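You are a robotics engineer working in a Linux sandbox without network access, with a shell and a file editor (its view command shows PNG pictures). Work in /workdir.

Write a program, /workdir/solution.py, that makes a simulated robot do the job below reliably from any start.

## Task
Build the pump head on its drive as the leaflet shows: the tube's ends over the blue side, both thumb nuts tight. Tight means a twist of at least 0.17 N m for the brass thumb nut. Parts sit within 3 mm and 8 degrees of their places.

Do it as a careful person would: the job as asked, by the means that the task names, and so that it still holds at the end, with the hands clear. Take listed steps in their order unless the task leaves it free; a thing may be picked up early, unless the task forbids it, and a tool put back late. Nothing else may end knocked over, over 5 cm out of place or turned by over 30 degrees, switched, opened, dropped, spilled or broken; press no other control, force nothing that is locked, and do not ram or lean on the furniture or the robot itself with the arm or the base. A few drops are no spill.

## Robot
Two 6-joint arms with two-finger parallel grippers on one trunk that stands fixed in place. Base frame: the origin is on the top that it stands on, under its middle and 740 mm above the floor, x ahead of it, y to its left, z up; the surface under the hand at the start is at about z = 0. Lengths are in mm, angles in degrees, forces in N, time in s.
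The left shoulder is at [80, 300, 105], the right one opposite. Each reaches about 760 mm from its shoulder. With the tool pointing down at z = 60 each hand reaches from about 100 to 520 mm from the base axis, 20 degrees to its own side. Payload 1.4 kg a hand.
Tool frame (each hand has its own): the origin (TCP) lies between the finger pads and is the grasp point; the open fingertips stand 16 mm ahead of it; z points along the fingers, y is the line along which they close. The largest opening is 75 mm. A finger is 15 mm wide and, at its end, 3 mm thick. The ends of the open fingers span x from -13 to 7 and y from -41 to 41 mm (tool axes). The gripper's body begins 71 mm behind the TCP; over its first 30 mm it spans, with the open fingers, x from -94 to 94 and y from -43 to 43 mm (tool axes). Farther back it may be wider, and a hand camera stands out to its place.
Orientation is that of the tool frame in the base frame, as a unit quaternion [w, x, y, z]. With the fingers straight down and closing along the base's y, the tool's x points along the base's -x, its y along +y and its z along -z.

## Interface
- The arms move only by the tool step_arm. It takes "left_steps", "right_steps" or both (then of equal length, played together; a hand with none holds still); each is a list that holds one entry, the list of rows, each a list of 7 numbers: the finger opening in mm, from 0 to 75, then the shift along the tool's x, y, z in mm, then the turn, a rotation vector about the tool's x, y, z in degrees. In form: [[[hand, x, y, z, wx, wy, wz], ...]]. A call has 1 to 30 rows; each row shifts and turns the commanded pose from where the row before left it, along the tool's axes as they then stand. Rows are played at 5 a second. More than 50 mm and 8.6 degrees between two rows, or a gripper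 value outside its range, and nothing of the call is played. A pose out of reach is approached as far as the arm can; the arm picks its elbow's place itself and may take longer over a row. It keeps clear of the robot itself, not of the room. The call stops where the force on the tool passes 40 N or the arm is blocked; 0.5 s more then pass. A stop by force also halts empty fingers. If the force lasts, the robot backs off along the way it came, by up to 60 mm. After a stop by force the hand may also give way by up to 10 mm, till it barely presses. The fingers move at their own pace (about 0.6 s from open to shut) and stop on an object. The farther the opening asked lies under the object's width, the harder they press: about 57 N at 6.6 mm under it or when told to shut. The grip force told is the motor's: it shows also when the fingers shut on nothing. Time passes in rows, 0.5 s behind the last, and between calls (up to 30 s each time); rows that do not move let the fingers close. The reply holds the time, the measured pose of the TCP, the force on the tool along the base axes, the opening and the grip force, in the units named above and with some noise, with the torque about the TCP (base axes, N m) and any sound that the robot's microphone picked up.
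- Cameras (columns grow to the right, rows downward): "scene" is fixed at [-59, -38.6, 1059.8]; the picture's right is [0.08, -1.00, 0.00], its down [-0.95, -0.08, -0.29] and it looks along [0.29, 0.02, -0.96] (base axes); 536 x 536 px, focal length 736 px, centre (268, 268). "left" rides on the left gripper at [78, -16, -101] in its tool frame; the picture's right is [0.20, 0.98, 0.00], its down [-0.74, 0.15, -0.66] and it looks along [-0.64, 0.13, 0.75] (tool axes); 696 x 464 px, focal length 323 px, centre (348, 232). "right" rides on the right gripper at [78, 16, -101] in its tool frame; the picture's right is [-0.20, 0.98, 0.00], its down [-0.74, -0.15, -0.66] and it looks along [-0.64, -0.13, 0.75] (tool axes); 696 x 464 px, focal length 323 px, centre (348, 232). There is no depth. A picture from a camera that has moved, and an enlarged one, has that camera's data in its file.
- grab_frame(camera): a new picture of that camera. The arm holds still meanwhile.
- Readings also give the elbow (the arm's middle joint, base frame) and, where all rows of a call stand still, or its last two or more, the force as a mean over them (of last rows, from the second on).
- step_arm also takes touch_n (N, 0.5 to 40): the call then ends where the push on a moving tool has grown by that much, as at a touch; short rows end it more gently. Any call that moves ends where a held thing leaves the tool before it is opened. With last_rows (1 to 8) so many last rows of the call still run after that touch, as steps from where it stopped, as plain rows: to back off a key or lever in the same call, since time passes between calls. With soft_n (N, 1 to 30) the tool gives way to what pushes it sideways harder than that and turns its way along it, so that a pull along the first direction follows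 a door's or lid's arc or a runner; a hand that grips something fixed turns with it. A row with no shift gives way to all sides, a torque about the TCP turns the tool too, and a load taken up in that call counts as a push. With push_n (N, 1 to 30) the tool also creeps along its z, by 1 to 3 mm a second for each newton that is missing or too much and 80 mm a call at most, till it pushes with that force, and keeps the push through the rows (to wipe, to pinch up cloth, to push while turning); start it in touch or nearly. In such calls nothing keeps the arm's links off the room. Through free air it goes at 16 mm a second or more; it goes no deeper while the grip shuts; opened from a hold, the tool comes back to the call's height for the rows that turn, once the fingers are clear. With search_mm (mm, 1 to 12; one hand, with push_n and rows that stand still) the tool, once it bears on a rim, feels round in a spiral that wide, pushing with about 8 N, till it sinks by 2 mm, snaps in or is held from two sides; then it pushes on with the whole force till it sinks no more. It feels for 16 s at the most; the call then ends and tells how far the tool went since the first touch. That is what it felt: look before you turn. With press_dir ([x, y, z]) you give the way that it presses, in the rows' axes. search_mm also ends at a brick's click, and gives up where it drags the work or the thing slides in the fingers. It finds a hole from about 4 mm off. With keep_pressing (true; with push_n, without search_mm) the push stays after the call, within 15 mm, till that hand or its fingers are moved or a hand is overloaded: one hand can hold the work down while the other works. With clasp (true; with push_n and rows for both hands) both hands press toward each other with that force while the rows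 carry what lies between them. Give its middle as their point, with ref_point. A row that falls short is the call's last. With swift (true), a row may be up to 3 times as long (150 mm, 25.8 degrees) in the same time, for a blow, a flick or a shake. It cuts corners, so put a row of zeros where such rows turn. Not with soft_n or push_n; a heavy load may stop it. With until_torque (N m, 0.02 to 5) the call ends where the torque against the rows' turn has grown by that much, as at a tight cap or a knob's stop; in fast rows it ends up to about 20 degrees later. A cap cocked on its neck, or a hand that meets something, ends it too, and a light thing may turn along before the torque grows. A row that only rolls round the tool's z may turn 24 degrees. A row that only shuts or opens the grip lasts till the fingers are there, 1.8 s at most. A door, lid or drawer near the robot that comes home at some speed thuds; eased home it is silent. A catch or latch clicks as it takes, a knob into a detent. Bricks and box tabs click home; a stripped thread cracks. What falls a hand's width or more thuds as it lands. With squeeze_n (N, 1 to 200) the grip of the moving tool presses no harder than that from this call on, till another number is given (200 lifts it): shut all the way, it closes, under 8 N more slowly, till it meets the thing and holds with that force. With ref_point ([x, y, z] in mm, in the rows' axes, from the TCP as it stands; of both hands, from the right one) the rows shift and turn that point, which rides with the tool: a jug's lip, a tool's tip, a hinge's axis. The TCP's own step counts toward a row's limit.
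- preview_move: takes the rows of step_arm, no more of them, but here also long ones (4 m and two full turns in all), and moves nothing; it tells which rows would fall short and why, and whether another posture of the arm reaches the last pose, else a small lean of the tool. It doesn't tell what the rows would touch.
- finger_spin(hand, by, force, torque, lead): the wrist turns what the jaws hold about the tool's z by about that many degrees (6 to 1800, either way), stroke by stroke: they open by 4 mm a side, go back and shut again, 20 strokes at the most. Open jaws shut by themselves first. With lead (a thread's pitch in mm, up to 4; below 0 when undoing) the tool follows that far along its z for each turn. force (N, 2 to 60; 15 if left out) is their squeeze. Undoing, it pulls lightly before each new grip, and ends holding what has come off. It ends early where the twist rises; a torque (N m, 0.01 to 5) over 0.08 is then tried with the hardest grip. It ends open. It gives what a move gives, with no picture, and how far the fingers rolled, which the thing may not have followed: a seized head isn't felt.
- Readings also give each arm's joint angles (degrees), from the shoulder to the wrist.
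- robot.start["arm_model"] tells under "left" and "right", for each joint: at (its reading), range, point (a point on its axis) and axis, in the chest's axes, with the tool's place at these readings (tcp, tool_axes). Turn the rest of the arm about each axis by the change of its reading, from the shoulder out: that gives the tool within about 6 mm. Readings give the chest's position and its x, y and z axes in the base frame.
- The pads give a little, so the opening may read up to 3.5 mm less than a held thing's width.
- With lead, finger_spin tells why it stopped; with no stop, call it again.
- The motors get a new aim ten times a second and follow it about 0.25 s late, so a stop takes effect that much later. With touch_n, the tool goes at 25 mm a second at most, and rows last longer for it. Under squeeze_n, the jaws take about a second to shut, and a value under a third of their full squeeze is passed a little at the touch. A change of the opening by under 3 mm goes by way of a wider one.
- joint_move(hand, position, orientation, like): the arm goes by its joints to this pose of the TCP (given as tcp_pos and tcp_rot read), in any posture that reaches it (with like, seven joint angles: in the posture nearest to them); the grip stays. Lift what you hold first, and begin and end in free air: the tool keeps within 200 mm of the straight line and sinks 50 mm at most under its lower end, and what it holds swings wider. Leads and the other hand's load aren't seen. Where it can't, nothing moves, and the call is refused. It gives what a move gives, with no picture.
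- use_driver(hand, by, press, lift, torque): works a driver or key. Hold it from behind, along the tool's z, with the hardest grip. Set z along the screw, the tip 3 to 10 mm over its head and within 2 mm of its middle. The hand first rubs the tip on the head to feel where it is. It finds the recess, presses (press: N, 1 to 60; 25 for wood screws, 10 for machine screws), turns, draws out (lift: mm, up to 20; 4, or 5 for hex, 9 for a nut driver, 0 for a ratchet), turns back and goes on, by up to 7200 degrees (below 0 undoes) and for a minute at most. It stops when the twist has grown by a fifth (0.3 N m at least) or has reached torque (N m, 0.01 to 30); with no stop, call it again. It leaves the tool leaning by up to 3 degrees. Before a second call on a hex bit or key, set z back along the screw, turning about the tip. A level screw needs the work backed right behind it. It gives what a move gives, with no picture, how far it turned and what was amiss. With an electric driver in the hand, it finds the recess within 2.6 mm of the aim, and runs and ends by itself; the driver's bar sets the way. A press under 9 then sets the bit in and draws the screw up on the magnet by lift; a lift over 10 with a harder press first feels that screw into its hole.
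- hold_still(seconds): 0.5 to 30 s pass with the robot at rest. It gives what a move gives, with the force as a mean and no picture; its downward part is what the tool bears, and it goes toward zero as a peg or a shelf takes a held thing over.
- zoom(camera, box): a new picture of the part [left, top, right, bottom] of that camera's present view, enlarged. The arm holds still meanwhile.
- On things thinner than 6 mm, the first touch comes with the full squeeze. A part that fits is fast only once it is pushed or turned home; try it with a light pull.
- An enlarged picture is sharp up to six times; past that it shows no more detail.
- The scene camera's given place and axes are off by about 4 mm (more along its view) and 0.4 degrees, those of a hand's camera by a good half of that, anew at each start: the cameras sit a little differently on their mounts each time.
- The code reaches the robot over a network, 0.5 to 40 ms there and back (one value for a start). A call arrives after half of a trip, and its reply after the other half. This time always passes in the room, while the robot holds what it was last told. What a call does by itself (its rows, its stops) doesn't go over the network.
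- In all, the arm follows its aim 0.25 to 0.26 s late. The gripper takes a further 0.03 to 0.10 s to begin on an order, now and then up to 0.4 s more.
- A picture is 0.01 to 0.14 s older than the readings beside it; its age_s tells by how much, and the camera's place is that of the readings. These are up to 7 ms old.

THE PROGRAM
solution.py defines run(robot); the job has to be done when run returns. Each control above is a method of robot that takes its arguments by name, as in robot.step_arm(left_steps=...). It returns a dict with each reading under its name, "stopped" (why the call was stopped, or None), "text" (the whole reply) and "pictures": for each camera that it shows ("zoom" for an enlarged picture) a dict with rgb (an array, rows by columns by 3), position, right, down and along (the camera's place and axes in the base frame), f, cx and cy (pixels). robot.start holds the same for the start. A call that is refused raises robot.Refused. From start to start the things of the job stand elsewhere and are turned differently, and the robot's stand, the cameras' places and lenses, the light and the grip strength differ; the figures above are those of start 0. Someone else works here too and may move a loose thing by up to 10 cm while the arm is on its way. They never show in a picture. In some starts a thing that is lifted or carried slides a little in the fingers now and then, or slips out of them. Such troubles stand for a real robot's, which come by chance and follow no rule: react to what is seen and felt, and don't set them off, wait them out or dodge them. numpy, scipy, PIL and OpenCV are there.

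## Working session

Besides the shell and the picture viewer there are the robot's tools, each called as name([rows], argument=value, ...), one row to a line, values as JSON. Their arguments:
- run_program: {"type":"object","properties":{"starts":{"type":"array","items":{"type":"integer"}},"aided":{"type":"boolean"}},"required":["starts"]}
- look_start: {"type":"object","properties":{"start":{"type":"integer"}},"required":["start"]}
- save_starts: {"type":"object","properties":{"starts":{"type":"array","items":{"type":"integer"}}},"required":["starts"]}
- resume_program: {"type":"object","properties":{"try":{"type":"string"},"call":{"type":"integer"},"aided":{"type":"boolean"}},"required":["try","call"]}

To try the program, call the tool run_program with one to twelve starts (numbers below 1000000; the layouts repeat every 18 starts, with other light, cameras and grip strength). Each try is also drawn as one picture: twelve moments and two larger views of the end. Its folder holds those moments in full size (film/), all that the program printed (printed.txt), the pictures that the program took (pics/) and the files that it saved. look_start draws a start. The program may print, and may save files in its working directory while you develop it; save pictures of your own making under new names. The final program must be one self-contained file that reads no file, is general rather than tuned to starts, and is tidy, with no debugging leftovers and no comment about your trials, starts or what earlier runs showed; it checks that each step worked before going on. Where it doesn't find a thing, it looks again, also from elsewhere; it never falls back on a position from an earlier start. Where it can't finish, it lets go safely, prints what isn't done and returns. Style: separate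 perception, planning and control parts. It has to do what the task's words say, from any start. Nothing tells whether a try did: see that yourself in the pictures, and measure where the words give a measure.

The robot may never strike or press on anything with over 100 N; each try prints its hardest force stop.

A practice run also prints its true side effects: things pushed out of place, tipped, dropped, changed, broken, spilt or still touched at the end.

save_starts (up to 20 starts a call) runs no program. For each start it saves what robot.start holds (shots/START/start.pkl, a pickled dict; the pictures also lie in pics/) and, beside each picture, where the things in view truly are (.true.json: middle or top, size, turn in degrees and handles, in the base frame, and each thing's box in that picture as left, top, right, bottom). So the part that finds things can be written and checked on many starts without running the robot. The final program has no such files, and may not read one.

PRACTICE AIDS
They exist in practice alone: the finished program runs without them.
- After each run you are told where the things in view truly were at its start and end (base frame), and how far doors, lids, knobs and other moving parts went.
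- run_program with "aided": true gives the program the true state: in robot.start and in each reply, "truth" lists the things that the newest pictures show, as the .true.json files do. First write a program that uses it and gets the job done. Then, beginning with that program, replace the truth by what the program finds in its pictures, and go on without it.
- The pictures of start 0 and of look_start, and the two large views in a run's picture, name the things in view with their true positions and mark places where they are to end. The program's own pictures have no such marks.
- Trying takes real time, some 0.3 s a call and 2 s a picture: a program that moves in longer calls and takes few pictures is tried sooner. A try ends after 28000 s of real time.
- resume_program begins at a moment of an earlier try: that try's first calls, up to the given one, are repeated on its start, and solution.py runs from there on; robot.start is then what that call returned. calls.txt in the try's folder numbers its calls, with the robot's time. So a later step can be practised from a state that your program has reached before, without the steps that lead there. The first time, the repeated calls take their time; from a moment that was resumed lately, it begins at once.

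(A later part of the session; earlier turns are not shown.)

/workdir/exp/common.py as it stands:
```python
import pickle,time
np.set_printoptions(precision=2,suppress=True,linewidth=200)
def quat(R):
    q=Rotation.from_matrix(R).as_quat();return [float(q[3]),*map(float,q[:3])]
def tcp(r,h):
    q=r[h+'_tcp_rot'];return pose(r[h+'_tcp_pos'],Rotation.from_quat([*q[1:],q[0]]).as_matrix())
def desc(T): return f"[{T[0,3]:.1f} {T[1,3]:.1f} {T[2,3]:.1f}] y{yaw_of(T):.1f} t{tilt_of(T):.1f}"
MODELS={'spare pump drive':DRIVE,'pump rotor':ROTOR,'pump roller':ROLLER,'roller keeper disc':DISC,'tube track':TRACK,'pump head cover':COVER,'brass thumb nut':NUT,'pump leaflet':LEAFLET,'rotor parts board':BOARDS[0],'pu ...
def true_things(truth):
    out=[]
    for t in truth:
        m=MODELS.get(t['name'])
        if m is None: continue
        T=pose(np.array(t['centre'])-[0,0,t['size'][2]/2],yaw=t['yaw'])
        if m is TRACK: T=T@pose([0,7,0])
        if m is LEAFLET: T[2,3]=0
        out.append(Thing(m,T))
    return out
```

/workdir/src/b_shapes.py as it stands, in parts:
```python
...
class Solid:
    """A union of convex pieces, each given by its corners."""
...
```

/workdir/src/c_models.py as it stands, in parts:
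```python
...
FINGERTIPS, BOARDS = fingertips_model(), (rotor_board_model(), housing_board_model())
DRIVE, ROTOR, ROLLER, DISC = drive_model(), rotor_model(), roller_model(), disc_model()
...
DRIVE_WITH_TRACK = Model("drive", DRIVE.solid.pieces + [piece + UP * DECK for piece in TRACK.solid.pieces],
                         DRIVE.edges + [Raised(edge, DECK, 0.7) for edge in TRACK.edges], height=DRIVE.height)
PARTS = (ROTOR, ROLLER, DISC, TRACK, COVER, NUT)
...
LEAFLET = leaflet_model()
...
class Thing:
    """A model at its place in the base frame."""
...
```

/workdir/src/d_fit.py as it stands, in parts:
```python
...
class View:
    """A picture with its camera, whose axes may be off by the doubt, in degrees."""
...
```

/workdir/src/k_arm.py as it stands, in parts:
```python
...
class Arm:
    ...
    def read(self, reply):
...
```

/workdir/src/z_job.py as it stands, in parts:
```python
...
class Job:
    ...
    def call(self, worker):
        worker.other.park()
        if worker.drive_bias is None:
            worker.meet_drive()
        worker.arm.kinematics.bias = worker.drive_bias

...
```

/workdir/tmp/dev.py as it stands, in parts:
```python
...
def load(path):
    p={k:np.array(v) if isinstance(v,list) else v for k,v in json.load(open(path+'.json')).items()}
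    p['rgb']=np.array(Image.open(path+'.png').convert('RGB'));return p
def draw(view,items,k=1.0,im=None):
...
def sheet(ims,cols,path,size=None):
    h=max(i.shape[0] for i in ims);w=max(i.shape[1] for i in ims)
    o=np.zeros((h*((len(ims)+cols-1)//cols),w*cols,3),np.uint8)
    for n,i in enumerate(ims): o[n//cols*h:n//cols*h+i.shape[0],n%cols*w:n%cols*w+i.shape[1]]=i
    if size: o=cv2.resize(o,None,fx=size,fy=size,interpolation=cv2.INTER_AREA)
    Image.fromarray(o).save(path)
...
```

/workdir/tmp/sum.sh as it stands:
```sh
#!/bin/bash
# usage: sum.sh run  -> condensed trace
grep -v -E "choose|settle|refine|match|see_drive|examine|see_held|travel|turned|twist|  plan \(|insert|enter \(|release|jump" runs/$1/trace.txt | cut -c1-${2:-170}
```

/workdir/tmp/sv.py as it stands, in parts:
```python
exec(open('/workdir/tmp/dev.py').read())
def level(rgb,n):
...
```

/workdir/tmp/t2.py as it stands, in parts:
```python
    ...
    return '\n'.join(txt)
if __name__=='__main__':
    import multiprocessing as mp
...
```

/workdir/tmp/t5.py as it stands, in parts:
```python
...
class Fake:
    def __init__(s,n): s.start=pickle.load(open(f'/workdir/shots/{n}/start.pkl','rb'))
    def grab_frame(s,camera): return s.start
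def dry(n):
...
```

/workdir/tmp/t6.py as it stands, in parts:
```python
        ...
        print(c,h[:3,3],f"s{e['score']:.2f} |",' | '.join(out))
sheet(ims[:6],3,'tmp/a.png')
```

run_program(starts=[37,38,39,40,41,43,45,46,47,48,49,50])

```text
start 37: the program ran to its end; ended at 102 s after 84 calls; force stops 0; side effects: none; picture: runs/021_start37/film.png
truly, at the start (base frame, mm): spare pump drive middle [261.0, -36.0, 53.0], turned -77.0 degrees; pump rotor middle [148.0, 262.0, 16.0], turned 6.0 degrees; pump roller middle [142.0, -82.0, 8.0], turned -27.0 degrees; pump roller middle [147.0, 35.0, 8.0], turned 170.0 degrees; pump roller middle [404.0, -49.0, 8.0], turned -108.0 degrees; roller keeper disc middle [320.0, 153.0, 18.0], turned -119.0 degrees; tube track middle [228.0, -274.0, 23.0], turned -89.0 degrees; pump head cover middle [397.0, -327.0, 25.0], turned -127.0 degrees; brass thumb nut middle [113.0, -203.0, 8.0], turned -135.0 degrees; brass thumb nut middle [219.0, -436.0, 8.0], turned -140.0 degrees; pump housing board middle [289.0, -273.0, 8.0], turned -89.0 degrees; rotor parts board middle [296.0, 206.0, 8.0], turned -99.0 degrees; yellow spill cloth middle [476.0, 434.0, 21.0], its own corners [[498.0, 469.0, 3.0], [463.0, 538.0, 14.0], [392.0, 404.0, 3.0], [527.0, 312.0, 3.0]], 36% lying open; white spill cloth middle [289.0, 458.0, 18.0], its own corners [[362.0, 477.0, 3.0], [244.0, 417.0, 3.0], [165.0, 523.0, 3.0], [405.0, 521.0, 3.0]], 45% lying open; pump leaflet middle [555.0, -16.0, 133.0], turned -94.0 degrees
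truly, at the end (base frame, mm): spare pump drive middle [261.0, -36.0, 53.0], turned -77.0 degrees; pump rotor middle [148.0, 262.0, 16.0], turned 6.0 degrees; pump roller middle [142.0, -82.0, 8.0], turned -27.0 degrees; pump roller middle [147.0, 35.0, 8.0], turned 170.0 degrees; pump roller middle [404.0, -49.0, 8.0], turned -108.0 degrees; roller keeper disc middle [320.0, 153.0, 18.0], turned -119.0 degrees; tube track middle [228.0, -274.0, 23.0], turned -89.0 degrees; pump head cover middle [397.0, -327.0, 25.0], turned -127.0 degrees; brass thumb nut middle [113.0, -203.0, 8.0], turned -135.0 degrees; pump housing board middle [289.0, -273.0, 8.0], turned -89.0 degrees; white spill cloth middle [289.0, 458.0, 18.0], its own corners [[362.0, 477.0, 3.0], [244.0, 417.0, 3.0], [165.0, 523.0, 3.0], [405.0, 521.0, 3.0]], 45% lying open; rotor parts board middle [296.0, 206.0, 8.0], turned -99.0 degrees; yellow spill cloth middle [476.0, 434.0, 21.0], its own corners [[498.0, 469.0, 3.0], [463.0, 538.0, 14.0], [392.0, 404.0, 3.0], [527.0, 312.0, 3.0]], 36% lying open
38 SETBACK in see_drive the drive is not where it was
53 SETBACK in pick a pose is out of reach
58 SETBACK in pick a pose is out of reach
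63 SETBACK in pick a pose is out of reach
68 SETBACK in pick a pose is out of reach
73 SETBACK in pick a pose is out of reach
78 SETBACK in pick a pose is out of reach
Not done: rotor and all after it, because a pose is out of reach.
84 cpu 44 sim 102.5

start 38: the program ran to its end; ended at 1131 s after 1048 calls; force stops 0; side effects: none; picture: runs/021_start38/film.png
truly, at the start (base frame, mm): spare pump drive middle [343.0, 147.0, 53.0], turned 155.0 degrees; pump rotor middle [171.0, 398.0, 16.0], turned -36.0 degrees; pump roller middle [414.0, 316.0, 8.0], turned 89.0 degrees; pump roller middle [396.0, 269.0, 8.0], turned 172.0 degrees; pump roller middle [173.0, 191.0, 8.0], turned 171.0 degrees; roller keeper disc middle [317.0, 319.0, 18.0], turned -110.0 degrees; tube track middle [-11.0, -119.0, 17.0], turned -71.0 degrees; pump head cover middle [282.0, -1.0, 15.0], turned 2.0 degrees; brass thumb nut middle [325.0, -282.0, 8.0], turned -90.0 degrees; brass thumb nut middle [339.0, -223.0, 14.0], turned 31.0 degrees; rotor parts board middle [285.0, 367.0, 8.0], turned -90.0 degrees; pump housing board middle [290.0, -129.0, 8.0], turned -83.0 degrees; pump leaflet middle [574.0, 135.0, 133.0], turned -87.0 degrees; yellow spill cloth middle [476.0, 584.0, 21.0], its own corners [[498.0, 619.0, 3.0], [463.0, 688.0, 14.0], [392.0, 554.0, 3.0], [527.0, 462.0, 3.0]], 36% lying open
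truly, at the end (base frame, mm): spare pump drive middle [343.0, 147.0, 53.0], turned 155.0 degrees; pump rotor middle [343.0, 147.0, 74.0], turned 155.0 degrees; roller keeper disc middle [343.0, 146.0, 86.0], turned -84.0 degrees; tube track middle [346.0, 153.0, 83.0], turned 155.0 degrees; pump head cover middle [344.0, 147.0, 112.0], turned -25.0 degrees; brass thumb nut middle [305.0, 32.0, 8.0], turned 2.0 degrees; brass thumb nut middle [339.0, -223.0, 14.0], turned 31.0 degrees; rotor parts board middle [285.0, 367.0, 8.0], turned -90.0 degrees; pump housing board middle [290.0, -129.0, 8.0], turned -83.0 degrees; pump leaflet middle [574.0, 135.0, 133.0], turned -87.0 degrees; yellow spill cloth middle [476.0, 584.0, 21.0], its own corners [[498.0, 619.0, 3.0], [463.0, 688.0, 14.0], [392.0, 554.0, 3.0], [527.0, 462.0, 3.0]], 36% lying open
33 REFUSED joint_move it found no way there; nothing moved
33 SETBACK in jump the left arm cannot go there: it found no way there; nothing moved
340 SETBACK in see_drive the drive is not where it was
Not done: nuts and all after it, because no drive can be found.
1048 cpu 334 sim 1130.8

start 39: the program ran to its end; ended at 460 s after 515 calls; force stops 0; side effects: none; picture: runs/021_start39/film.png
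truly, at the start (base frame, mm): spare pump drive middle [310.0, 82.0, 53.0], turned -86.0 degrees; pump rotor middle [238.0, 332.0, 20.0], turned 0.0 degrees; pump roller middle [193.0, 141.0, 8.0], turned -20.0 degrees; pump roller middle [469.0, 138.0, 8.0], turned -70.0 degrees; pump roller middle [142.0, 210.0, 8.0], turned -1.0 degrees; roller keeper disc middle [360.0, 253.0, 18.0], turned -108.0 degrees; tube track middle [140.0, 30.0, 17.0], turned 51.0 degrees; pump head cover middle [437.0, 16.0, 12.0], turned -96.0 degrees; brass thumb nut middle [429.0, -296.0, 14.0], turned -108.0 degrees; brass thumb nut middle [312.0, -261.0, 14.0], turned -132.0 degrees; rotor parts board middle [327.0, 300.0, 8.0], turned -88.0 degrees; pump housing board middle [343.0, -204.0, 8.0], turned -86.0 degrees; white spill cloth middle [339.0, 558.0, 18.0], its own corners [[412.0, 577.0, 3.0], [294.0, 517.0, 3.0], [215.0, 623.0, 3.0], [455.0, 621.0, 3.0]], 45% lying open; yellow spill cloth middle [526.0, 534.0, 21.0], its own corners [[548.0, 569.0, 3.0], [513.0, 638.0, 14.0], [442.0, 504.0, 3.0], [577.0, 412.0, 3.0]], 36% lying open; pump leaflet middle [616.0, 97.0, 133.0], turned -94.0 degrees
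truly, at the end (base frame, mm): spare pump drive middle [310.0, 82.0, 53.0], turned -86.0 degrees; pump rotor middle [296.0, 352.0, 24.0], turned 180.0 degrees; pump roller middle [193.0, 141.0, 8.0], turned -20.0 degrees; pump roller middle [469.0, 138.0, 8.0], turned -70.0 degrees; pump roller middle [142.0, 210.0, 8.0], turned -1.0 degrees; roller keeper disc middle [360.0, 253.0, 18.0], turned -108.0 degrees; tube track middle [140.0, 30.0, 17.0], turned 51.0 degrees; pump head cover middle [437.0, 16.0, 12.0], turned -96.0 degrees; brass thumb nut middle [429.0, -296.0, 14.0], turned -108.0 degrees; brass thumb nut middle [312.0, -261.0, 14.0], turned -132.0 degrees; rotor parts board middle [327.0, 300.0, 8.0], turned -88.0 degrees; pump housing board middle [343.0, -204.0, 8.0], turned -86.0 degrees; yellow spill cloth middle [526.0, 534.0, 21.0], its own corners [[548.0, 569.0, 3.0], [513.0, 638.0, 14.0], [442.0, 504.0, 3.0], [577.0, 412.0, 3.0]], 36% lying open
19 SETBACK in see_loose the rotor is not where it was
47 SETBACK in see_held the rotor is not in the hand as it should be
82 SETBACK in see_held the rotor is not in the hand as it should be
190 SETBACK in plan no rotor can be found
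295 SETBACK in plan no rotor can be found
400 SETBACK in plan no rotor can be found
509 SETBACK in plan no rotor can be found
Not done: rotor and all after it, because no rotor can be found.
515 cpu 202 sim 459.8

start 40: the program ran to its end; ended at 981 s after 576 calls; force stops 0; side effects: none; picture: runs/021_start40/film.png
truly, at the start (base frame, mm): spare pump drive middle [183.0, -136.0, 53.0], turned -155.0 degrees; pump rotor middle [202.0, 65.0, 16.0], turned 100.0 degrees; pump roller middle [470.0, 181.0, 8.0], turned -59.0 degrees; pump roller middle [336.0, -172.0, 8.0], turned 120.0 degrees; pump roller middle [64.0, 50.0, 8.0], turned -20.0 degrees; roller keeper disc middle [342.0, 58.0, 18.0], turned -112.0 degrees; tube track middle [84.0, -534.0, 17.0], turned 17.0 degrees; pump head cover middle [394.0, -472.0, 18.0], turned -8.0 degrees; brass thumb nut middle [347.0, -93.0, 8.0], turned 137.0 degrees; white spill cloth middle [339.0, 358.0, 18.0], its own corners [[412.0, 377.0, 3.0], [294.0, 317.0, 3.0], [215.0, 423.0, 3.0], [455.0, 421.0, 3.0]], 45% lying open; pump housing board middle [349.0, -394.0, 8.0], turned -81.0 degrees; yellow spill cloth middle [526.0, 334.0, 21.0], its own corners [[548.0, 369.0, 3.0], [513.0, 438.0, 14.0], [442.0, 304.0, 3.0], [577.0, 212.0, 3.0]], 36% lying open; rotor parts board middle [312.0, 107.0, 8.0], turned -92.0 degrees; pump leaflet middle [627.0, -115.0, 133.0], turned -88.0 degrees; folded teal scrub top middle [169.0, 636.0, 29.0], turned -89.0 degrees; folded teal scrub top middle [186.0, 641.0, 9.0], turned -91.0 degrees
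truly, at the end (base frame, mm): spare pump drive middle [183.0, -136.0, 53.0], turned -155.0 degrees; pump roller middle [192.0, -121.0, 74.0], turned -118.0 degrees; roller keeper disc middle [182.0, -136.0, 86.0], turned -35.0 degrees; tube track middle [180.0, -130.0, 75.0], turned -154.0 degrees; pump head cover middle [182.0, -136.0, 103.0], turned 26.0 degrees; brass thumb nut middle [231.0, -113.0, 104.0], turned 178.0 degrees; brass thumb nut middle [134.0, -159.0, 104.0], turned -172.0 degrees; white spill cloth middle [339.0, 358.0, 18.0], its own corners [[412.0, 377.0, 3.0], [294.0, 317.0, 3.0], [215.0, 423.0, 3.0], [455.0, 421.0, 3.0]], 45% lying open; pump housing board middle [349.0, -394.0, 8.0], turned -81.0 degrees; rotor parts board middle [312.0, 107.0, 8.0], turned -92.0 degrees; yellow spill cloth middle [526.0, 334.0, 21.0], its own corners [[548.0, 369.0, 3.0], [513.0, 438.0, 14.0], [442.0, 304.0, 3.0], [577.0, 212.0, 3.0]], 36% lying open; folded teal scrub top middle [169.0, 636.0, 29.0], turned -89.0 degrees; folded teal scrub top middle [186.0, 641.0, 9.0], turned -91.0 degrees
576 cpu 68 sim 981.0

start 41: the program ran to its end; ended at 628 s after 619 calls; force stops 0; side effects: none; picture: runs/021_start41/film.png
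truly, at the start (base frame, mm): spare pump drive middle [299.0, 66.0, 53.0], turned 99.0 degrees; pump rotor middle [195.0, 257.0, 16.0], turned 126.0 degrees; pump roller middle [140.0, 159.0, 8.0], turned -64.0 degrees; pump roller middle [206.0, 387.0, 8.0], turned 114.0 degrees; pump roller middle [198.0, 21.0, 8.0], turned 18.0 degrees; roller keeper disc middle [370.0, 262.0, 18.0], turned -107.0 degrees; tube track middle [284.0, -177.0, 23.0], turned -80.0 degrees; pump head cover middle [443.0, -250.0, 20.0], turned -93.0 degrees; brass thumb nut middle [287.0, -348.0, 8.0], turned -60.0 degrees; brass thumb nut middle [112.0, -183.0, 8.0], turned -102.0 degrees; rotor parts board middle [336.0, 309.0, 8.0], turned -87.0 degrees; pump housing board middle [345.0, -166.0, 8.0], turned -80.0 degrees; white spill cloth middle [339.0, 558.0, 18.0], its own corners [[412.0, 577.0, 3.0], [294.0, 517.0, 3.0], [215.0, 623.0, 3.0], [455.0, 621.0, 3.0]], 45% lying open; yellow spill cloth middle [526.0, 534.0, 21.0], its own corners [[548.0, 569.0, 3.0], [513.0, 638.0, 14.0], [442.0, 504.0, 3.0], [577.0, 412.0, 3.0]], 36% lying open; pump leaflet middle [623.0, 81.0, 133.0], turned -89.0 degrees
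truly, at the end (base frame, mm): spare pump drive middle [299.0, 66.0, 53.0], turned 99.0 degrees; pump rotor middle [195.0, 257.0, 16.0], turned 126.0 degrees; pump roller middle [140.0, 159.0, 8.0], turned -64.0 degrees; pump roller middle [206.0, 387.0, 8.0], turned 114.0 degrees; pump roller middle [198.0, 21.0, 8.0], turned 18.0 degrees; roller keeper disc middle [370.0, 262.0, 18.0], turned -107.0 degrees; tube track middle [284.0, -177.0, 23.0], turned -80.0 degrees; pump head cover middle [443.0, -250.0, 20.0], turned -93.0 degrees; brass thumb nut middle [287.0, -348.0, 8.0], turned -60.0 degrees; brass thumb nut middle [112.0, -183.0, 8.0], turned -102.0 degrees; rotor parts board middle [336.0, 309.0, 8.0], turned -87.0 degrees; pump housing board middle [345.0, -166.0, 8.0], turned -80.0 degrees; yellow spill cloth middle [526.0, 534.0, 21.0], its own corners [[548.0, 569.0, 3.0], [513.0, 638.0, 14.0], [442.0, 504.0, 3.0], [577.0, 412.0, 3.0]], 36% lying open
44 SETBACK in see_loose the rotor is not where it was
60 SETBACK in see_loose the rotor is not where it was
172 SETBACK in plan no rotor can be found
282 SETBACK in plan no rotor can be found
392 SETBACK in plan no rotor can be found
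499 SETBACK in plan no rotor can be found
613 SETBACK in plan no rotor can be found
Not done: rotor and all after it, because no rotor can be found.
619 cpu 239 sim 628.4

start 43: the program ran to its end; ended at 961 s after 998 calls; force stops 0; side effects: none; picture: runs/021_start43/film.png
truly, at the start (base frame, mm): spare pump drive middle [333.0, 182.0, 53.0], turned -123.0 degrees; pump rotor middle [180.0, 198.0, 16.0], turned -174.0 degrees; pump roller middle [460.0, 205.0, 8.0], turned 6.0 degrees; pump roller middle [154.0, 374.0, 8.0], turned -63.0 degrees; pump roller middle [174.0, 451.0, 8.0], turned 144.0 degrees; roller keeper disc middle [367.0, 369.0, 18.0], turned -110.0 degrees; tube track middle [285.0, -217.0, 17.0], turned -125.0 degrees; pump head cover middle [476.0, -129.0, 21.0], turned -14.0 degrees; brass thumb nut middle [442.0, 1.0, 14.0], turned 86.0 degrees; brass thumb nut middle [138.0, -109.0, 8.0], turned -19.0 degrees; rotor parts board middle [335.0, 417.0, 8.0], turned -90.0 degrees; pump leaflet middle [624.0, 166.0, 133.0], turned -92.0 degrees; pump housing board middle [336.0, -65.0, 8.0], turned -104.0 degrees; yellow spill cloth middle [526.0, 634.0, 21.0], its own corners [[548.0, 669.0, 3.0], [513.0, 738.0, 14.0], [442.0, 604.0, 3.0], [577.0, 512.0, 3.0]], 36% lying open; white spill cloth middle [339.0, 658.0, 18.0], its own corners [[412.0, 677.0, 3.0], [294.0, 617.0, 3.0], [215.0, 723.0, 3.0], [455.0, 721.0, 3.0]], 45% lying open
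truly, at the end (base frame, mm): spare pump drive middle [333.0, 182.0, 53.0], turned -123.0 degrees; pump rotor middle [333.0, 182.0, 74.0], turned -2.0 degrees; pump roller middle [334.0, 199.0, 74.0], turned 1.0 degrees; roller keeper disc middle [333.0, 181.0, 86.0], turned -122.0 degrees; tube track middle [328.0, 185.0, 75.0], turned -123.0 degrees; pump head cover middle [476.0, -129.0, 21.0], turned -14.0 degrees; brass thumb nut middle [442.0, 1.0, 14.0], turned 86.0 degrees; brass thumb nut middle [138.0, -109.0, 8.0], turned -19.0 degrees; rotor parts board middle [335.0, 417.0, 8.0], turned -90.0 degrees; pump housing board middle [336.0, -64.0, 8.0], turned -104.0 degrees; white spill cloth middle [339.0, 658.0, 18.0], its own corners [[412.0, 677.0, 3.0], [294.0, 617.0, 3.0], [215.0, 723.0, 3.0], [455.0, 721.0, 3.0]], 45% lying open; pump leaflet middle [624.0, 166.0, 133.0], turned -92.0 degrees
263 SETBACK in see_drive the drive is not where it was
Not done: cover and all after it, because no drive can be found.
998 cpu 246 sim 960.7

start 45: the program ran to its end; ended at 1009 s after 615 calls; force stops 0; side effects: none; picture: runs/021_start45/film.png
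truly, at the start (base frame, mm): spare pump drive middle [231.0, -32.0, 53.0], turned 179.0 degrees; pump rotor middle [202.0, 285.0, 19.0], turned 94.0 degrees; pump roller middle [457.0, 63.0, 8.0], turned 101.0 degrees; pump roller middle [446.0, -61.0, 8.0], turned -110.0 degrees; pump roller middle [368.0, 32.0, 8.0], turned -135.0 degrees; roller keeper disc middle [346.0, 161.0, 18.0], turned -107.0 degrees; tube track middle [213.0, -467.0, 17.0], turned -45.0 degrees; pump head cover middle [442.0, -353.0, 23.0], turned 17.0 degrees; brass thumb nut middle [227.0, -144.0, 8.0], turned 141.0 degrees; brass thumb nut middle [362.0, -22.0, 8.0], turned 173.0 degrees; pump housing board middle [343.0, -293.0, 8.0], turned -87.0 degrees; rotor parts board middle [311.0, 207.0, 8.0], turned -87.0 degrees; white spill cloth middle [339.0, 458.0, 18.0], its own corners [[412.0, 477.0, 3.0], [294.0, 417.0, 3.0], [215.0, 523.0, 3.0], [455.0, 521.0, 3.0]], 45% lying open; yellow spill cloth middle [526.0, 434.0, 21.0], its own corners [[548.0, 469.0, 3.0], [513.0, 538.0, 14.0], [442.0, 404.0, 3.0], [577.0, 312.0, 3.0]], 36% lying open; pump leaflet middle [615.0, -21.0, 133.0], turned -87.0 degrees
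truly, at the end (base frame, mm): spare pump drive middle [230.0, -32.0, 53.0], turned 180.0 degrees; pump rotor middle [230.0, -33.0, 74.0], turned 61.0 degrees; pump roller middle [245.0, -24.0, 74.0], turned -36.0 degrees; roller keeper disc middle [229.0, -33.0, 86.0], turned -179.0 degrees; tube track middle [230.0, -26.0, 75.0], turned 180.0 degrees; pump head cover middle [230.0, -32.0, 103.0], turned -1.0 degrees; brass thumb nut middle [284.0, -33.0, 104.0], turned -141.0 degrees; brass thumb nut middle [176.0, -32.0, 104.0], turned -174.0 degrees; pump housing board middle [343.0, -293.0, 8.0], turned -87.0 degrees; rotor parts board middle [311.0, 207.0, 8.0], turned -87.0 degrees; white spill cloth middle [339.0, 458.0, 18.0], its own corners [[412.0, 477.0, 3.0], [294.0, 417.0, 3.0], [215.0, 523.0, 3.0], [455.0, 521.0, 3.0]], 45% lying open; yellow spill cloth middle [526.0, 434.0, 21.0], its own corners [[548.0, 469.0, 3.0], [513.0, 538.0, 14.0], [442.0, 404.0, 3.0], [577.0, 312.0, 3.0]], 36% lying open
615 cpu 77 sim 1008.9

start 46: the program ran to its end; ended at 1400 s after 1139 calls; force stops 0; side effects: pump nut is still touched; picture: runs/021_start46/film.png
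truly, at the start (base frame, mm): spare pump drive middle [439.0, 74.0, 53.0], turned -91.0 degrees; pump rotor middle [325.0, 339.0, 27.0], turned -143.0 degrees; pump roller middle [262.0, 98.0, 8.0], turned -161.0 degrees; pump roller middle [73.0, 85.0, 8.0], turned -42.0 degrees; pump roller middle [362.0, -69.0, 8.0], turned -8.0 degrees; roller keeper disc middle [352.0, 226.0, 18.0], turned -109.0 degrees; tube track middle [120.0, -87.0, 17.0], turned 83.0 degrees; pump head cover middle [190.0, -395.0, 12.0], turned 178.0 degrees; brass thumb nut middle [308.0, -141.0, 14.0], turned 167.0 degrees; brass thumb nut middle [233.0, 2.0, 8.0], turned 0.0 degrees; rotor parts board middle [319.0, 273.0, 8.0], turned -89.0 degrees; pump housing board middle [335.0, -233.0, 8.0], turned -90.0 degrees; white spill cloth middle [339.0, 508.0, 18.0], its own corners [[412.0, 527.0, 3.0], [294.0, 467.0, 3.0], [215.0, 573.0, 3.0], [455.0, 571.0, 3.0]], 45% lying open; yellow spill cloth middle [526.0, 484.0, 21.0], its own corners [[548.0, 519.0, 3.0], [513.0, 588.0, 14.0], [442.0, 454.0, 3.0], [577.0, 362.0, 3.0]], 36% lying open; pump leaflet middle [622.0, 26.0, 133.0], turned -91.0 degrees
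truly, at the end (base frame, mm): spare pump drive middle [439.0, 75.0, 53.0], turned -92.0 degrees; pump rotor middle [438.0, 75.0, 74.0], turned 146.0 degrees; roller keeper disc middle [438.0, 75.0, 87.0], turned 26.0 degrees; tube track middle [432.0, 76.0, 82.0], turned -92.0 degrees; pump head cover middle [438.0, 76.0, 111.0], turned -92.0 degrees; brass thumb nut middle [308.0, -141.0, 14.0], turned 167.0 degrees; brass thumb nut middle [438.0, 133.0, 116.0], turned 69.0 degrees; pump leaflet middle [622.0, 26.0, 133.0], turned -91.0 degrees; rotor parts board middle [319.0, 273.0, 8.0], turned -89.0 degrees; pump housing board middle [335.0, -233.0, 8.0], turned -90.0 degrees; yellow spill cloth middle [526.0, 484.0, 21.0], its own corners [[548.0, 519.0, 3.0], [513.0, 588.0, 14.0], [442.0, 454.0, 3.0], [577.0, 362.0, 3.0]], 36% lying open; white spill cloth middle [339.0, 508.0, 18.0], its own corners [[412.0, 527.0, 3.0], [294.0, 467.0, 3.0], [215.0, 573.0, 3.0], [455.0, 571.0, 3.0]], 45% lying open
346 SETBACK in enter the track does not go onto its seat
496 SETBACK in see_drive the drive is not where it was
687 SETBACK in see_drive the drive is not where it was
790 SETBACK in tighten a nut is not on its stud
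888 SETBACK in enter the nut does not go onto its seat
991 SETBACK in enter the nut does not go onto its seat
1092 SETBACK in enter the nut does not go onto its seat
1139    ~^^^^^^^^^^
  File "solution.py", line 1468, in settle
    self.approach(self.aim + 0.8 * step, chosen)
    ~~~~~~~~~~~~~^^^^^^^^^^^^^^^^^^^^^^^^^^^^^^^
  File "solution.py", line 1448, in approach
    if self.play(self.rows_through([self.aim, before], 15.0, 5.0) + [before, (before + aim) / 2, aim, aim]):
       ~~~~~~~~~^^^^^^^^^^^^^^^^^^^^^^^^^^^^^^^^^^^^^^^^^^^^^^^^^^^^^^^^^^^^^^^^^^^^^^^^^^^^^^^^^^^^^^^^^^^
  File "solution.py", line 2146, in _playing
    q=s.joints;r=_play(s,rows,*a,**k)
                 ~~~~~^^^^^^^^^^^^^^^
  File "solution.py", line 1388, in play
    if self.read(self.robot.step_arm(**{self.hand + "_steps": [steps]}, **options)):
                 ~~~~~~~~~~~~~~~~~~~^^^^^^^^^^^^^^^^^^^^^^^^^^^^^^^^^^^^^^^^^^^^^^
  File "solution.py", line 2070, in f
    if SIM[0]>CAP[0]: raise TimeoutError('cap')
                      ^^^^^^^^^^^^^^^^^^^^^^^^^
TimeoutError: cap

1139 cpu 207 sim 1400.2

start 47: the program ran to its end; ended at 1101 s after 717 calls; force stops 0; side effects: none; picture: runs/021_start47/film.png
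truly, at the start (base frame, mm): spare pump drive middle [217.0, -3.0, 53.0], turned 174.0 degrees; pump rotor middle [414.0, 304.0, 20.0], turned -95.0 degrees; pump roller middle [457.0, 73.0, 8.0], turned -7.0 degrees; pump roller middle [353.0, 66.0, 8.0], turned -173.0 degrees; pump roller middle [282.0, 278.0, 14.0], turned 69.0 degrees; roller keeper disc middle [380.0, 157.0, 18.0], turned -116.0 degrees; tube track middle [258.0, -199.0, 21.0], turned -45.0 degrees; pump head cover middle [208.0, -413.0, 17.0], turned 147.0 degrees; brass thumb nut middle [429.0, -117.0, 8.0], turned 72.0 degrees; brass thumb nut middle [335.0, -397.0, 14.0], turned -11.0 degrees; pump housing board middle [332.0, -302.0, 8.0], turned -87.0 degrees; rotor parts board middle [353.0, 208.0, 8.0], turned -96.0 degrees; white spill cloth middle [339.0, 458.0, 18.0], its own corners [[412.0, 477.0, 3.0], [294.0, 417.0, 3.0], [215.0, 523.0, 3.0], [455.0, 521.0, 3.0]], 45% lying open; yellow spill cloth middle [526.0, 434.0, 21.0], its own corners [[548.0, 469.0, 3.0], [513.0, 538.0, 14.0], [442.0, 404.0, 3.0], [577.0, 312.0, 3.0]], 36% lying open; pump leaflet middle [619.0, -15.0, 133.0], turned -92.0 degrees
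truly, at the end (base frame, mm): spare pump drive middle [217.0, -3.0, 53.0], turned 173.0 degrees; pump rotor middle [217.0, -3.0, 74.0], turned 176.0 degrees; pump roller middle [233.0, 5.0, 74.0], turned 112.0 degrees; pump roller middle [216.0, -21.0, 74.0], turned -25.0 degrees; roller keeper disc middle [217.0, -3.0, 86.0], turned 176.0 degrees; tube track middle [218.0, 3.0, 75.0], turned 174.0 degrees; pump head cover middle [217.0, -3.0, 103.0], turned 174.0 degrees; brass thumb nut middle [163.0, 3.0, 104.0], turned 138.0 degrees; brass thumb nut middle [271.0, -10.0, 104.0], turned 151.0 degrees; pump housing board middle [332.0, -302.0, 8.0], turned -87.0 degrees; white spill cloth middle [339.0, 458.0, 18.0], its own corners [[412.0, 477.0, 3.0], [294.0, 417.0, 3.0], [215.0, 523.0, 3.0], [455.0, 521.0, 3.0]], 45% lying open; rotor parts board middle [353.0, 208.0, 8.0], turned -96.0 degrees; yellow spill cloth middle [526.0, 434.0, 21.0], its own corners [[548.0, 469.0, 3.0], [513.0, 538.0, 14.0], [442.0, 404.0, 3.0], [577.0, 312.0, 3.0]], 36% lying open
717 cpu 104 sim 1101.3

start 48: the program ran to its end; ended at 1401 s after 1346 calls; force stops 0; side effects: pump roller is still touched; picture: runs/021_start48/film.png
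truly, at the start (base frame, mm): spare pump drive middle [391.0, 39.0, 53.0], turned 23.0 degrees; pump rotor middle [314.0, 424.0, 20.0], turned 96.0 degrees; pump roller middle [406.0, 184.0, 8.0], turned 101.0 degrees; pump roller middle [135.0, 207.0, 8.0], turned -8.0 degrees; pump roller middle [180.0, 147.0, 8.0], turned -111.0 degrees; roller keeper disc middle [367.0, 269.0, 18.0], turned -110.0 degrees; tube track middle [194.0, -212.0, 22.0], turned 177.0 degrees; pump head cover middle [182.0, 45.0, 12.0], turned 104.0 degrees; brass thumb nut middle [264.0, 158.0, 8.0], turned -67.0 degrees; brass thumb nut middle [204.0, -352.0, 8.0], turned 54.0 degrees; rotor parts board middle [335.0, 317.0, 8.0], turned -90.0 degrees; pump housing board middle [319.0, -191.0, 8.0], turned -94.0 degrees; white spill cloth middle [339.0, 558.0, 18.0], its own corners [[412.0, 577.0, 3.0], [294.0, 517.0, 3.0], [215.0, 623.0, 3.0], [455.0, 621.0, 3.0]], 45% lying open; yellow spill cloth middle [526.0, 534.0, 21.0], its own corners [[548.0, 569.0, 3.0], [513.0, 638.0, 14.0], [442.0, 504.0, 3.0], [577.0, 412.0, 3.0]], 36% lying open; pump leaflet middle [624.0, 97.0, 133.0], turned -91.0 degrees
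truly, at the end (base frame, mm): spare pump drive middle [391.0, 39.0, 53.0], turned 23.0 degrees; pump rotor middle [391.0, 39.0, 74.0], turned 144.0 degrees; pump roller middle [403.0, 41.0, 100.0], turned -36.0 degrees; pump roller middle [135.0, 207.0, 8.0], turned -8.0 degrees; pump roller middle [381.0, 24.0, 74.0], turned -142.0 degrees; roller keeper disc middle [367.0, 269.0, 18.0], turned -110.0 degrees; tube track middle [194.0, -212.0, 22.0], turned 177.0 degrees; pump head cover middle [182.0, 45.0, 12.0], turned 104.0 degrees; brass thumb nut middle [264.0, 158.0, 8.0], turned -67.0 degrees; brass thumb nut middle [204.0, -352.0, 8.0], turned 54.0 degrees; pump leaflet middle [624.0, 97.0, 133.0], turned -91.0 degrees; pump housing board middle [319.0, -191.0, 8.0], turned -94.0 degrees; rotor parts board middle [335.0, 317.0, 8.0], turned -90.0 degrees
162 SETBACK in plan no rotor can be found
272 SETBACK in plan no rotor can be found
383 SETBACK in plan no rotor can be found
495 SETBACK in plan no rotor can be found
611 SETBACK in plan no rotor can be found
726 SETBACK in plan no rotor can be found
945 SETBACK in enter the roller does not go onto its seat
1053 SETBACK in enter the roller does not go onto its seat
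1156 SETBACK in enter the roller does not go onto its seat
1260 SETBACK in enter the roller does not go onto its seat
1346    ~^^^^^^^^^^
  File "solution.py", line 1456, in settle
    self.approach(target + self.lag, np.ones(6))
    ~~~~~~~~~~~~~^^^^^^^^^^^^^^^^^^^^^^^^^^^^^^^
  File "solution.py", line 1448, in approach
    if self.play(self.rows_through([self.aim, before], 15.0, 5.0) + [before, (before + aim) / 2, aim, aim]):
       ~~~~~~~~~^^^^^^^^^^^^^^^^^^^^^^^^^^^^^^^^^^^^^^^^^^^^^^^^^^^^^^^^^^^^^^^^^^^^^^^^^^^^^^^^^^^^^^^^^^^
  File "solution.py", line 2146, in _playing
    q=s.joints;r=_play(s,rows,*a,**k)
                 ~~~~~^^^^^^^^^^^^^^^
  File "solution.py", line 1388, in play
    if self.read(self.robot.step_arm(**{self.hand + "_steps": [steps]}, **options)):
                 ~~~~~~~~~~~~~~~~~~~^^^^^^^^^^^^^^^^^^^^^^^^^^^^^^^^^^^^^^^^^^^^^^
  File "solution.py", line 2070, in f
    if SIM[0]>CAP[0]: raise TimeoutError('cap')
                      ^^^^^^^^^^^^^^^^^^^^^^^^^
TimeoutError: cap

1346 cpu 302 sim 1401.3

start 49: the program ran to its end; ended at 1150 s after 787 calls; force stops 0; side effects: none; picture: runs/021_start49/film.png
truly, at the start (base frame, mm): spare pump drive middle [325.0, 136.0, 53.0], turned -161.0 degrees; pump rotor middle [178.0, 220.0, 16.0], turned -60.0 degrees; pump roller middle [451.0, 265.0, 8.0], turned 172.0 degrees; pump roller middle [379.0, 278.0, 8.0], turned 92.0 degrees; pump roller middle [209.0, 358.0, 8.0], turned 151.0 degrees; roller keeper disc middle [367.0, 369.0, 18.0], turned -110.0 degrees; tube track middle [177.0, -60.0, 21.0], turned -115.0 degrees; pump head cover middle [400.0, -107.0, 28.0], turned 162.0 degrees; brass thumb nut middle [459.0, 70.0, 8.0], turned -130.0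 degrees; brass thumb nut middle [126.0, 145.0, 8.0], turned 36.0 degrees; rotor parts board middle [335.0, 417.0, 8.0], turned -90.0 degrees; pump leaflet middle [620.0, 195.0, 133.0], turned -93.0 degrees; pump housing board middle [318.0, -76.0, 8.0], turned -94.0 degrees; yellow spill cloth middle [526.0, 634.0, 21.0], its own corners [[548.0, 669.0, 3.0], [513.0, 738.0, 14.0], [442.0, 604.0, 3.0], [577.0, 512.0, 3.0]], 36% lying open; white spill cloth middle [339.0, 658.0, 18.0], its own corners [[412.0, 677.0, 3.0], [294.0, 617.0, 3.0], [215.0, 723.0, 3.0], [455.0, 721.0, 3.0]], 45% lying open
truly, at the end (base frame, mm): spare pump drive middle [325.0, 138.0, 53.0], turned -161.0 degrees; pump rotor middle [325.0, 138.0, 74.0], turned 79.0 degrees; pump roller middle [337.0, 152.0, 74.0], turned 171.0 degrees; pump roller middle [307.0, 141.0, 74.0], turned -46.0 degrees; roller keeper disc middle [325.0, 138.0, 86.0], turned -41.0 degrees; tube track middle [322.0, 144.0, 75.0], turned -161.0 degrees; pump head cover middle [325.0, 138.0, 103.0], turned -160.0 degrees; brass thumb nut middle [376.0, 155.0, 104.0], turned -39.0 degrees; brass thumb nut middle [274.0, 120.0, 104.0], turned 70.0 degrees; rotor parts board middle [335.0, 417.0, 8.0], turned -90.0 degrees; pump housing board middle [318.0, -76.0, 8.0], turned -94.0 degrees; white spill cloth middle [339.0, 658.0, 18.0], its own corners [[412.0, 677.0, 3.0], [294.0, 617.0, 3.0], [215.0, 723.0, 3.0], [455.0, 721.0, 3.0]], 45% lying open; pump leaflet middle [620.0, 195.0, 133.0], turned -93.0 degrees
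80 SETBACK in see_held the roller is not in the hand as it should be
125 SETBACK in see_loose the roller is not where it was
292 SETBACK in see_loose the cover is not where it was
454 SETBACK in see_held the nut is not in the hand as it should be
787 cpu 138 sim 1150.3

start 50: the program ran to its end; ended at 1116 s after 724 calls; force stops 1, the hardest at 40 N; side effects: none; picture: runs/021_start50/film.png
truly, at the start (base frame, mm): spare pump drive middle [318.0, -134.0, 53.0], turned -154.0 degrees; pump rotor middle [459.0, 5.0, 16.0], turned -54.0 degrees; pump roller middle [86.0, 164.0, 8.0], turned -68.0 degrees; pump roller middle [164.0, -148.0, 8.0], turned -13.0 degrees; pump roller middle [414.0, 145.0, 9.0], turned -91.0 degrees; roller keeper disc middle [348.0, 62.0, 18.0], turned -110.0 degrees; tube track middle [276.0, -404.0, 23.0], turned -90.0 degrees; pump head cover middle [443.0, -429.0, 28.0], turned -36.0 degrees; brass thumb nut middle [97.0, -519.0, 8.0], turned 28.0 degrees; brass thumb nut middle [475.0, -198.0, 8.0], turned -46.0 degrees; white spill cloth middle [339.0, 358.0, 18.0], its own corners [[412.0, 377.0, 3.0], [294.0, 317.0, 3.0], [215.0, 423.0, 3.0], [455.0, 421.0, 3.0]], 45% lying open; yellow spill cloth middle [526.0, 334.0, 21.0], its own corners [[548.0, 369.0, 3.0], [513.0, 438.0, 14.0], [442.0, 304.0, 3.0], [577.0, 212.0, 3.0]], 36% lying open; pump housing board middle [337.0, -404.0, 8.0], turned -90.0 degrees; rotor parts board middle [317.0, 110.0, 8.0], turned -90.0 degrees; pump leaflet middle [613.0, -93.0, 133.0], turned -89.0 degrees
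truly, at the end (base frame, mm): spare pump drive middle [318.0, -134.0, 53.0], turned -154.0 degrees; pump rotor middle [318.0, -135.0, 74.0], turned -33.0 degrees; pump roller middle [327.0, -119.0, 74.0], turned 22.0 degrees; pump roller middle [326.0, -150.0, 74.0], turned 35.0 degrees; roller keeper disc middle [318.0, -135.0, 86.0], turned -33.0 degrees; tube track middle [315.0, -129.0, 75.0], turned -154.0 degrees; pump head cover middle [318.0, -134.0, 103.0], turned 26.0 degrees; brass thumb nut middle [367.0, -111.0, 104.0], turned -155.0 degrees; brass thumb nut middle [269.0, -158.0, 104.0], turned -57.0 degrees; white spill cloth middle [339.0, 358.0, 18.0], its own corners [[412.0, 377.0, 3.0], [294.0, 317.0, 3.0], [215.0, 423.0, 3.0], [455.0, 421.0, 3.0]], 45% lying open; pump housing board middle [337.0, -404.0, 8.0], turned -90.0 degrees; rotor parts board middle [317.0, 110.0, 8.0], turned -90.0 degrees; yellow spill cloth middle [526.0, 334.0, 21.0], its own corners [[548.0, 369.0, 3.0], [513.0, 438.0, 14.0], [442.0, 304.0, 3.0], [577.0, 212.0, 3.0]], 36% lying open
103 REFUSED joint_move it found no way there; nothing moved
103 SETBACK in jump the left arm cannot go there: it found no way there; nothing moved
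110 REFUSED joint_move it found no way there; nothing moved
110 SETBACK in jump the left arm cannot go there: it found no way there; nothing moved
117 REFUSED joint_move it found no way there; nothing moved
117 SETBACK in jump the left arm cannot go there: it found no way there; nothing moved
136 SETBACK in see_held the roller is not in the hand as it should be
225 SETBACK in see_held the roller is not in the hand as it should be
243 SETBACK in see_loose the roller is not where it was
724 cpu 89 sim 1116.0
```

```bash
cd /workdir; cut -c1-170 runs/021_start37/trace.txt | awk '$1>=30 && $1<=53' | grep -v examine; echo; cut -c1-170 runs/021_start43/trace.txt | awk '$1>=252 && $1<=263'; echo;  cut -c1-170 runs/021_start38/trace.txt | awk '$1>=332 && $1<=340'
```

```text
  33    47s     scan from [ 286. -229.  265.] cpu 1 ((nut[215.0 -447.3 2.6] y6.2 t3.3) ())
  33    47s  mount (seat[ 0.  0. 58.])
  33    47s    plan (seat[ 0.  0. 58.])
  33    47s      choose -> 1.0 4.3 lean 0
  33    47s      choose -> -1.0 555.4 lean 30
  33    47s    plan -> (left rotor[152.7 260.4 -0.1] y5.6 t0.9 seat[ 0.  0. 58.]) cpu 34
  34    51s   r travel -> q [ -8. -28. 100.  82.  90.   0.] at [ 234. -326.  235.]
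  34    51s   l meet_drive ()
  35    54s     l travel -> q [59. 30. 56. 84. 90. -0.] at [264. -34. 167.]
  36    54s       match fingertips s0.78 v1.0 pic36 moved [-0.2  0.  -0.   0.   0.  -0. ]
  37    54s       match drive s0.47 v0.7 pic37 moved [-12.2  -0.   -3.8  -2.3   4.    1.9]
  38    54s       match drive s0.50 v0.7 pic38 moved [-12.1  -0.1  -3.9  -2.3   4.1   2. ]
  38    54s     SETBACK in see_drive the drive is not where it was
  38    54s  recover ()
  38    54s   l get_clear ()
  41    58s   r get_clear ()
  43    60s  search ((drive) 16)
  44    62s   l travel -> q [65. 21. 67. 85. 90. -0.] at [206.  -9. 177.]
  49    62s   scan from [153.  65. 265.] cpu 7 ((drive[256.3 -5.0 -6.6] y-75.8 t5.4) ())
  49    62s  mount (seat[ 0.  0. 58.])
  49    62s    plan (seat[ 0.  0. 58.])
  49    62s      choose -> 1.0 4.2 lean 0
  49    62s      choose -> -1.0 555.3 lean 30
  49    62s    plan -> (left rotor[152.7 260.4 -0.1] y5.6 t0.9 seat[ 0.  0. 58.]) cpu 42
  49    62s   l meet_drive ()
  50    70s     l travel -> q [58. 24. 64. 85. 90.  0.] at [250.   1. 167.]
  51    70s       match fingertips s0.79 v1.0 pic51 moved [-0.1  0.   0.  -0.   0.   0. ]
  52    70s       match drive s0.91 v0.9 pic52 moved [ 7.3  1.3 -4.7 -3.7  4.   0.3]
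  52    70s     l see_drive -> bias [ 1.71 -9.49 12.15 -7.52  2.53  1.07]
  53    70s       refine drive s0.92 v0.9 pic53 moved [-0.  -0.1  0.2 -0.1  0.1  0. ]
  53    70s     l see_drive -> bias [ 1.73 -9.63 12.38 -7.7   2.57  1.08]
  53    70s   l pick (rotor[152.7 260.4 -0.1] y5.6 t0.9 seat[ 0.  0. 58.])
  53    70s      choose -> 1.0 4.7 lean 5
  53    70s     SETBACK in pick a pose is out of reach
  53    70s  recover ()
  53    70s   l get_clear ()

 252   312s     l release ()
 256   315s       refine drive s0.82 v0.8 pic256 moved [-0.2 -0.1  0.1 -0.1 -0.3 -0.2]
 256   315s     l see_drive -> bias [-0.58 -1.38  1.61 -0.86 -0.48 -0.62]
 257   315s       refine track s0.76 v0.9 pic257 moved [-0.2 -0.3  0.2 -0.   0.2  0.1]
 257   315s     l see_mounted -> track[-0.3 -0.3 58.2] y0.1 t0.2
 257   315s  mount (seat[ 0.  0. 92.])
 257   315s    plan (seat[ 0.  0. 92.])
 257   315s      choose -> 1.0 inf 
 257   315s      choose -> -1.0 inf 
 258   315s      choose -> -1.0 1.0 lean 0
 258   315s      choose -> 1.0 0.3 lean 0
 258   315s      choose -> -1.0 1.0 lean 0
 258   315s      choose -> 1.0 0.3 lean 0
 258   315s      choose -> -1.0 408.0 lean 0
 258   315s      choose -> 1.0 0.4 lean 0
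 258   315s    plan -> (right cover[489.4 -123.5 10.4] y168.2 t3.0 spot[140.0 75.0 0.0] y0.0 t0.0) cpu 56
 259   320s   l travel -> q [ -8. -29. 100.  82.  90.  -0.] at [229. 323. 234.]
 259   320s   r meet_drive ()
 260   324s     r travel -> q [61. 49. 30. 68. 90.  0.] at [326. 173. 162.]
 261   324s       match fingertips s0.86 v1.0 pic261 moved [-0.1 -0.  -0.   0.  -0.  -0. ]
 262   324s       match drive s0.46 v0.9 pic262 moved [-12.1  -4.2  16.8   3.1  -0.6   1.2]
 263   324s       match drive s0.50 v0.8 pic263 moved [-8.1 -3.7 18.8  4.9 -1.5  2.1]
 263   324s     SETBACK in see_drive the drive is not where it was
 263   324s  recover ()
 263   324s   l get_clear ()

 332   419s       l settle -> miss [ 0.24 -0.37  0.32] rot [-0.18 -0.38  0.2 ]
 334   421s         refine drive s0.51 v0.7 pic334 moved [ 0.2  0.8 -0.4  0.1  0.2 -0.5]
 334   421s         match drive s0.51 v0.7 pic334 moved [ 0.2  0.8 -0.4  0.1  0.2 -0.5]
 334   421s       l see_drive -> bias [ 2.28  0.01  0.6  -1.12  7.08  1.68]
 335   421s         refine nut s0.95 v0.7 pic335 moved [-0.   0.1  0.1  0.   0.1  8.8]
 335   421s         refine nut s0.95 v0.7 pic335 moved [0.  0.1 0.1 0.  0.1 4.4]
 335   421s         refine nut s0.95 v0.7 pic335 moved [ 0.   0.   0.1  0.   0.  -0.1]
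 335   421s         refine nut s0.95 v0.7 pic335 moved [ 0.   0.   0.1  0.   0.  -4.6]
 335   421s       l see_held -> hold [ 2.33  0.04 20.41] axis [ -9.9    0.17 -56.44] width 23.3
 335   421s       l see_work -> [-2.0 -0.4 3.2] y15.4 t0.8 lag [-0.12  1.09 -0.02 -0.43  0.08 -0.15] F [0.0, 0.9, 1.3] T [0.01, 0.0, 0.03]
 338   426s       l settle -> miss [-0.45  0.04 -2.2 ] rot [0.03 0.07 0.14]
 339   426s         refine drive s0.42 v0.7 pic339 moved [-0.  -0.6  0.6  0.  -0.1  0.1]
 339   426s         match drive s0.43 v0.7 pic339 moved [ 0.3 -1.2 -0.1 -0.1 -0.4  1.8]
 340   426s         match drive s0.17 v0.5 pic340 moved [ 35.  -30.1  35.8  -6.2   1.3   1.2]
 340   426s       SETBACK in see_drive the drive is not where it was
 340   426s  recover ()
 340   426s   l get_clear ()
```

```bash
cd /workdir && export OMP_NUM_THREADS=1 OPENBLAS_NUM_THREADS=1 && cat > tmp/fits.py <<'EOF'
# usage: fits.py run:call,call,... [run:call...] [scale]
exec(open('/workdir/tmp/dev.py').read())
ALL={m.name:m for m in (*BOARDS,*PARTS,DRIVE,LEAFLET,FINGERTIPS)}
def path(run): return run if '/' in run else 'runs/'+run.replace('_','_start') if 'start' not in run else 'runs/'+run
def view_of(run,call,cam=None,balance=1):
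    run=path(run)
    cs=[int(l.split()[0]) for l in open(run+'/calls.txt') if l.split()[-1] in ('zoom','grab_frame')]
    fs=sorted((f for f in glob.glob(f'{run}/pics/*.png') if '/000_' not in f),key=lambda f:int(f.split('/')[-1].split('_')[0]))
    if len(fs)<len(cs):
        import os
        if os.path.exists(run+'/offset'): cs=[c-int(open(run+'/offset').read()) for c in cs[-len(fs):]]
    f=fs[cs.index(call)][:-4]
    return View(load(f),balance,cam)
def entries(run): return pickle.load(open(path(run)+'/fits.pkl','rb'))
def scr(e): return [(Solid(p),f,g) for p,f,g in e['screens']]
def model_of(e): return DRIVE_WITH_TRACK if e.get('track') else ALL[e['model']]
def entry(run,call,model=None):
    e=[e for e in entries(run) if e['call']==call and model in (None,e['model'])][-1]
    return e,view_of(run,call,e['cam'],e['balance'])
def scan_view(run,call):
    d=pickle.load(open(f'{path(run)}/scan{call}.pkl','rb'))
    v=View(dict(rgb=cv2.imread(f'{path(run)}/scan{call}.jpg')[...,::-1],f=d['f'],cx=d['centre'][0],cy=d['centre'][1]),frame=d['frame'],doubt=d['doubt'])
    known=[Thing(ALL[n],f) for n,f,m in d['known']]
    for t,(n,f,m) in zip(known,d['known']): t.mounted=m
    return v,known,scr(d)
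if __name__=='__main__' and len(sys.argv)>1 and ':' in sys.argv[1]:
    ims=[];scale=None
    for a in sys.argv[1:]:
        if ':' not in a: scale=float(a);continue
        run,calls=a.split(':');L=entries(run)
        for c in map(int,calls.split(',')):
            es={}
            for e in L:
                if e['call']==c:
                    k=e['model']+str(np.round(e['guess'][:2,3]/30))
                    if k not in es or e['score']>=es[k]['score']: es[k]=e
            if not es: v=view_of(run,c);im=draw(v,[])
            else:
                e=list(es.values())[0];v=view_of(run,c,e['cam'],e['balance'])
                im=None
                for e in es.values():
                    v.frame=e['cam'];im=draw(v,[(model_of(e),e['frame'],scr(e))],1,im)
            cv2.putText(im,f'{run} {c}',(5,20),0,.7,(255,255,0),2);ims.append(im)
    sheet(ims,2 if len(ims)<7 else 3,'tmp/a.png',scale)
EOF
python3 tmp/fits.py 021_37:37,52 021_43:262 021_38:339 021_41:44 021_39:47
```

```text
(no output)
```

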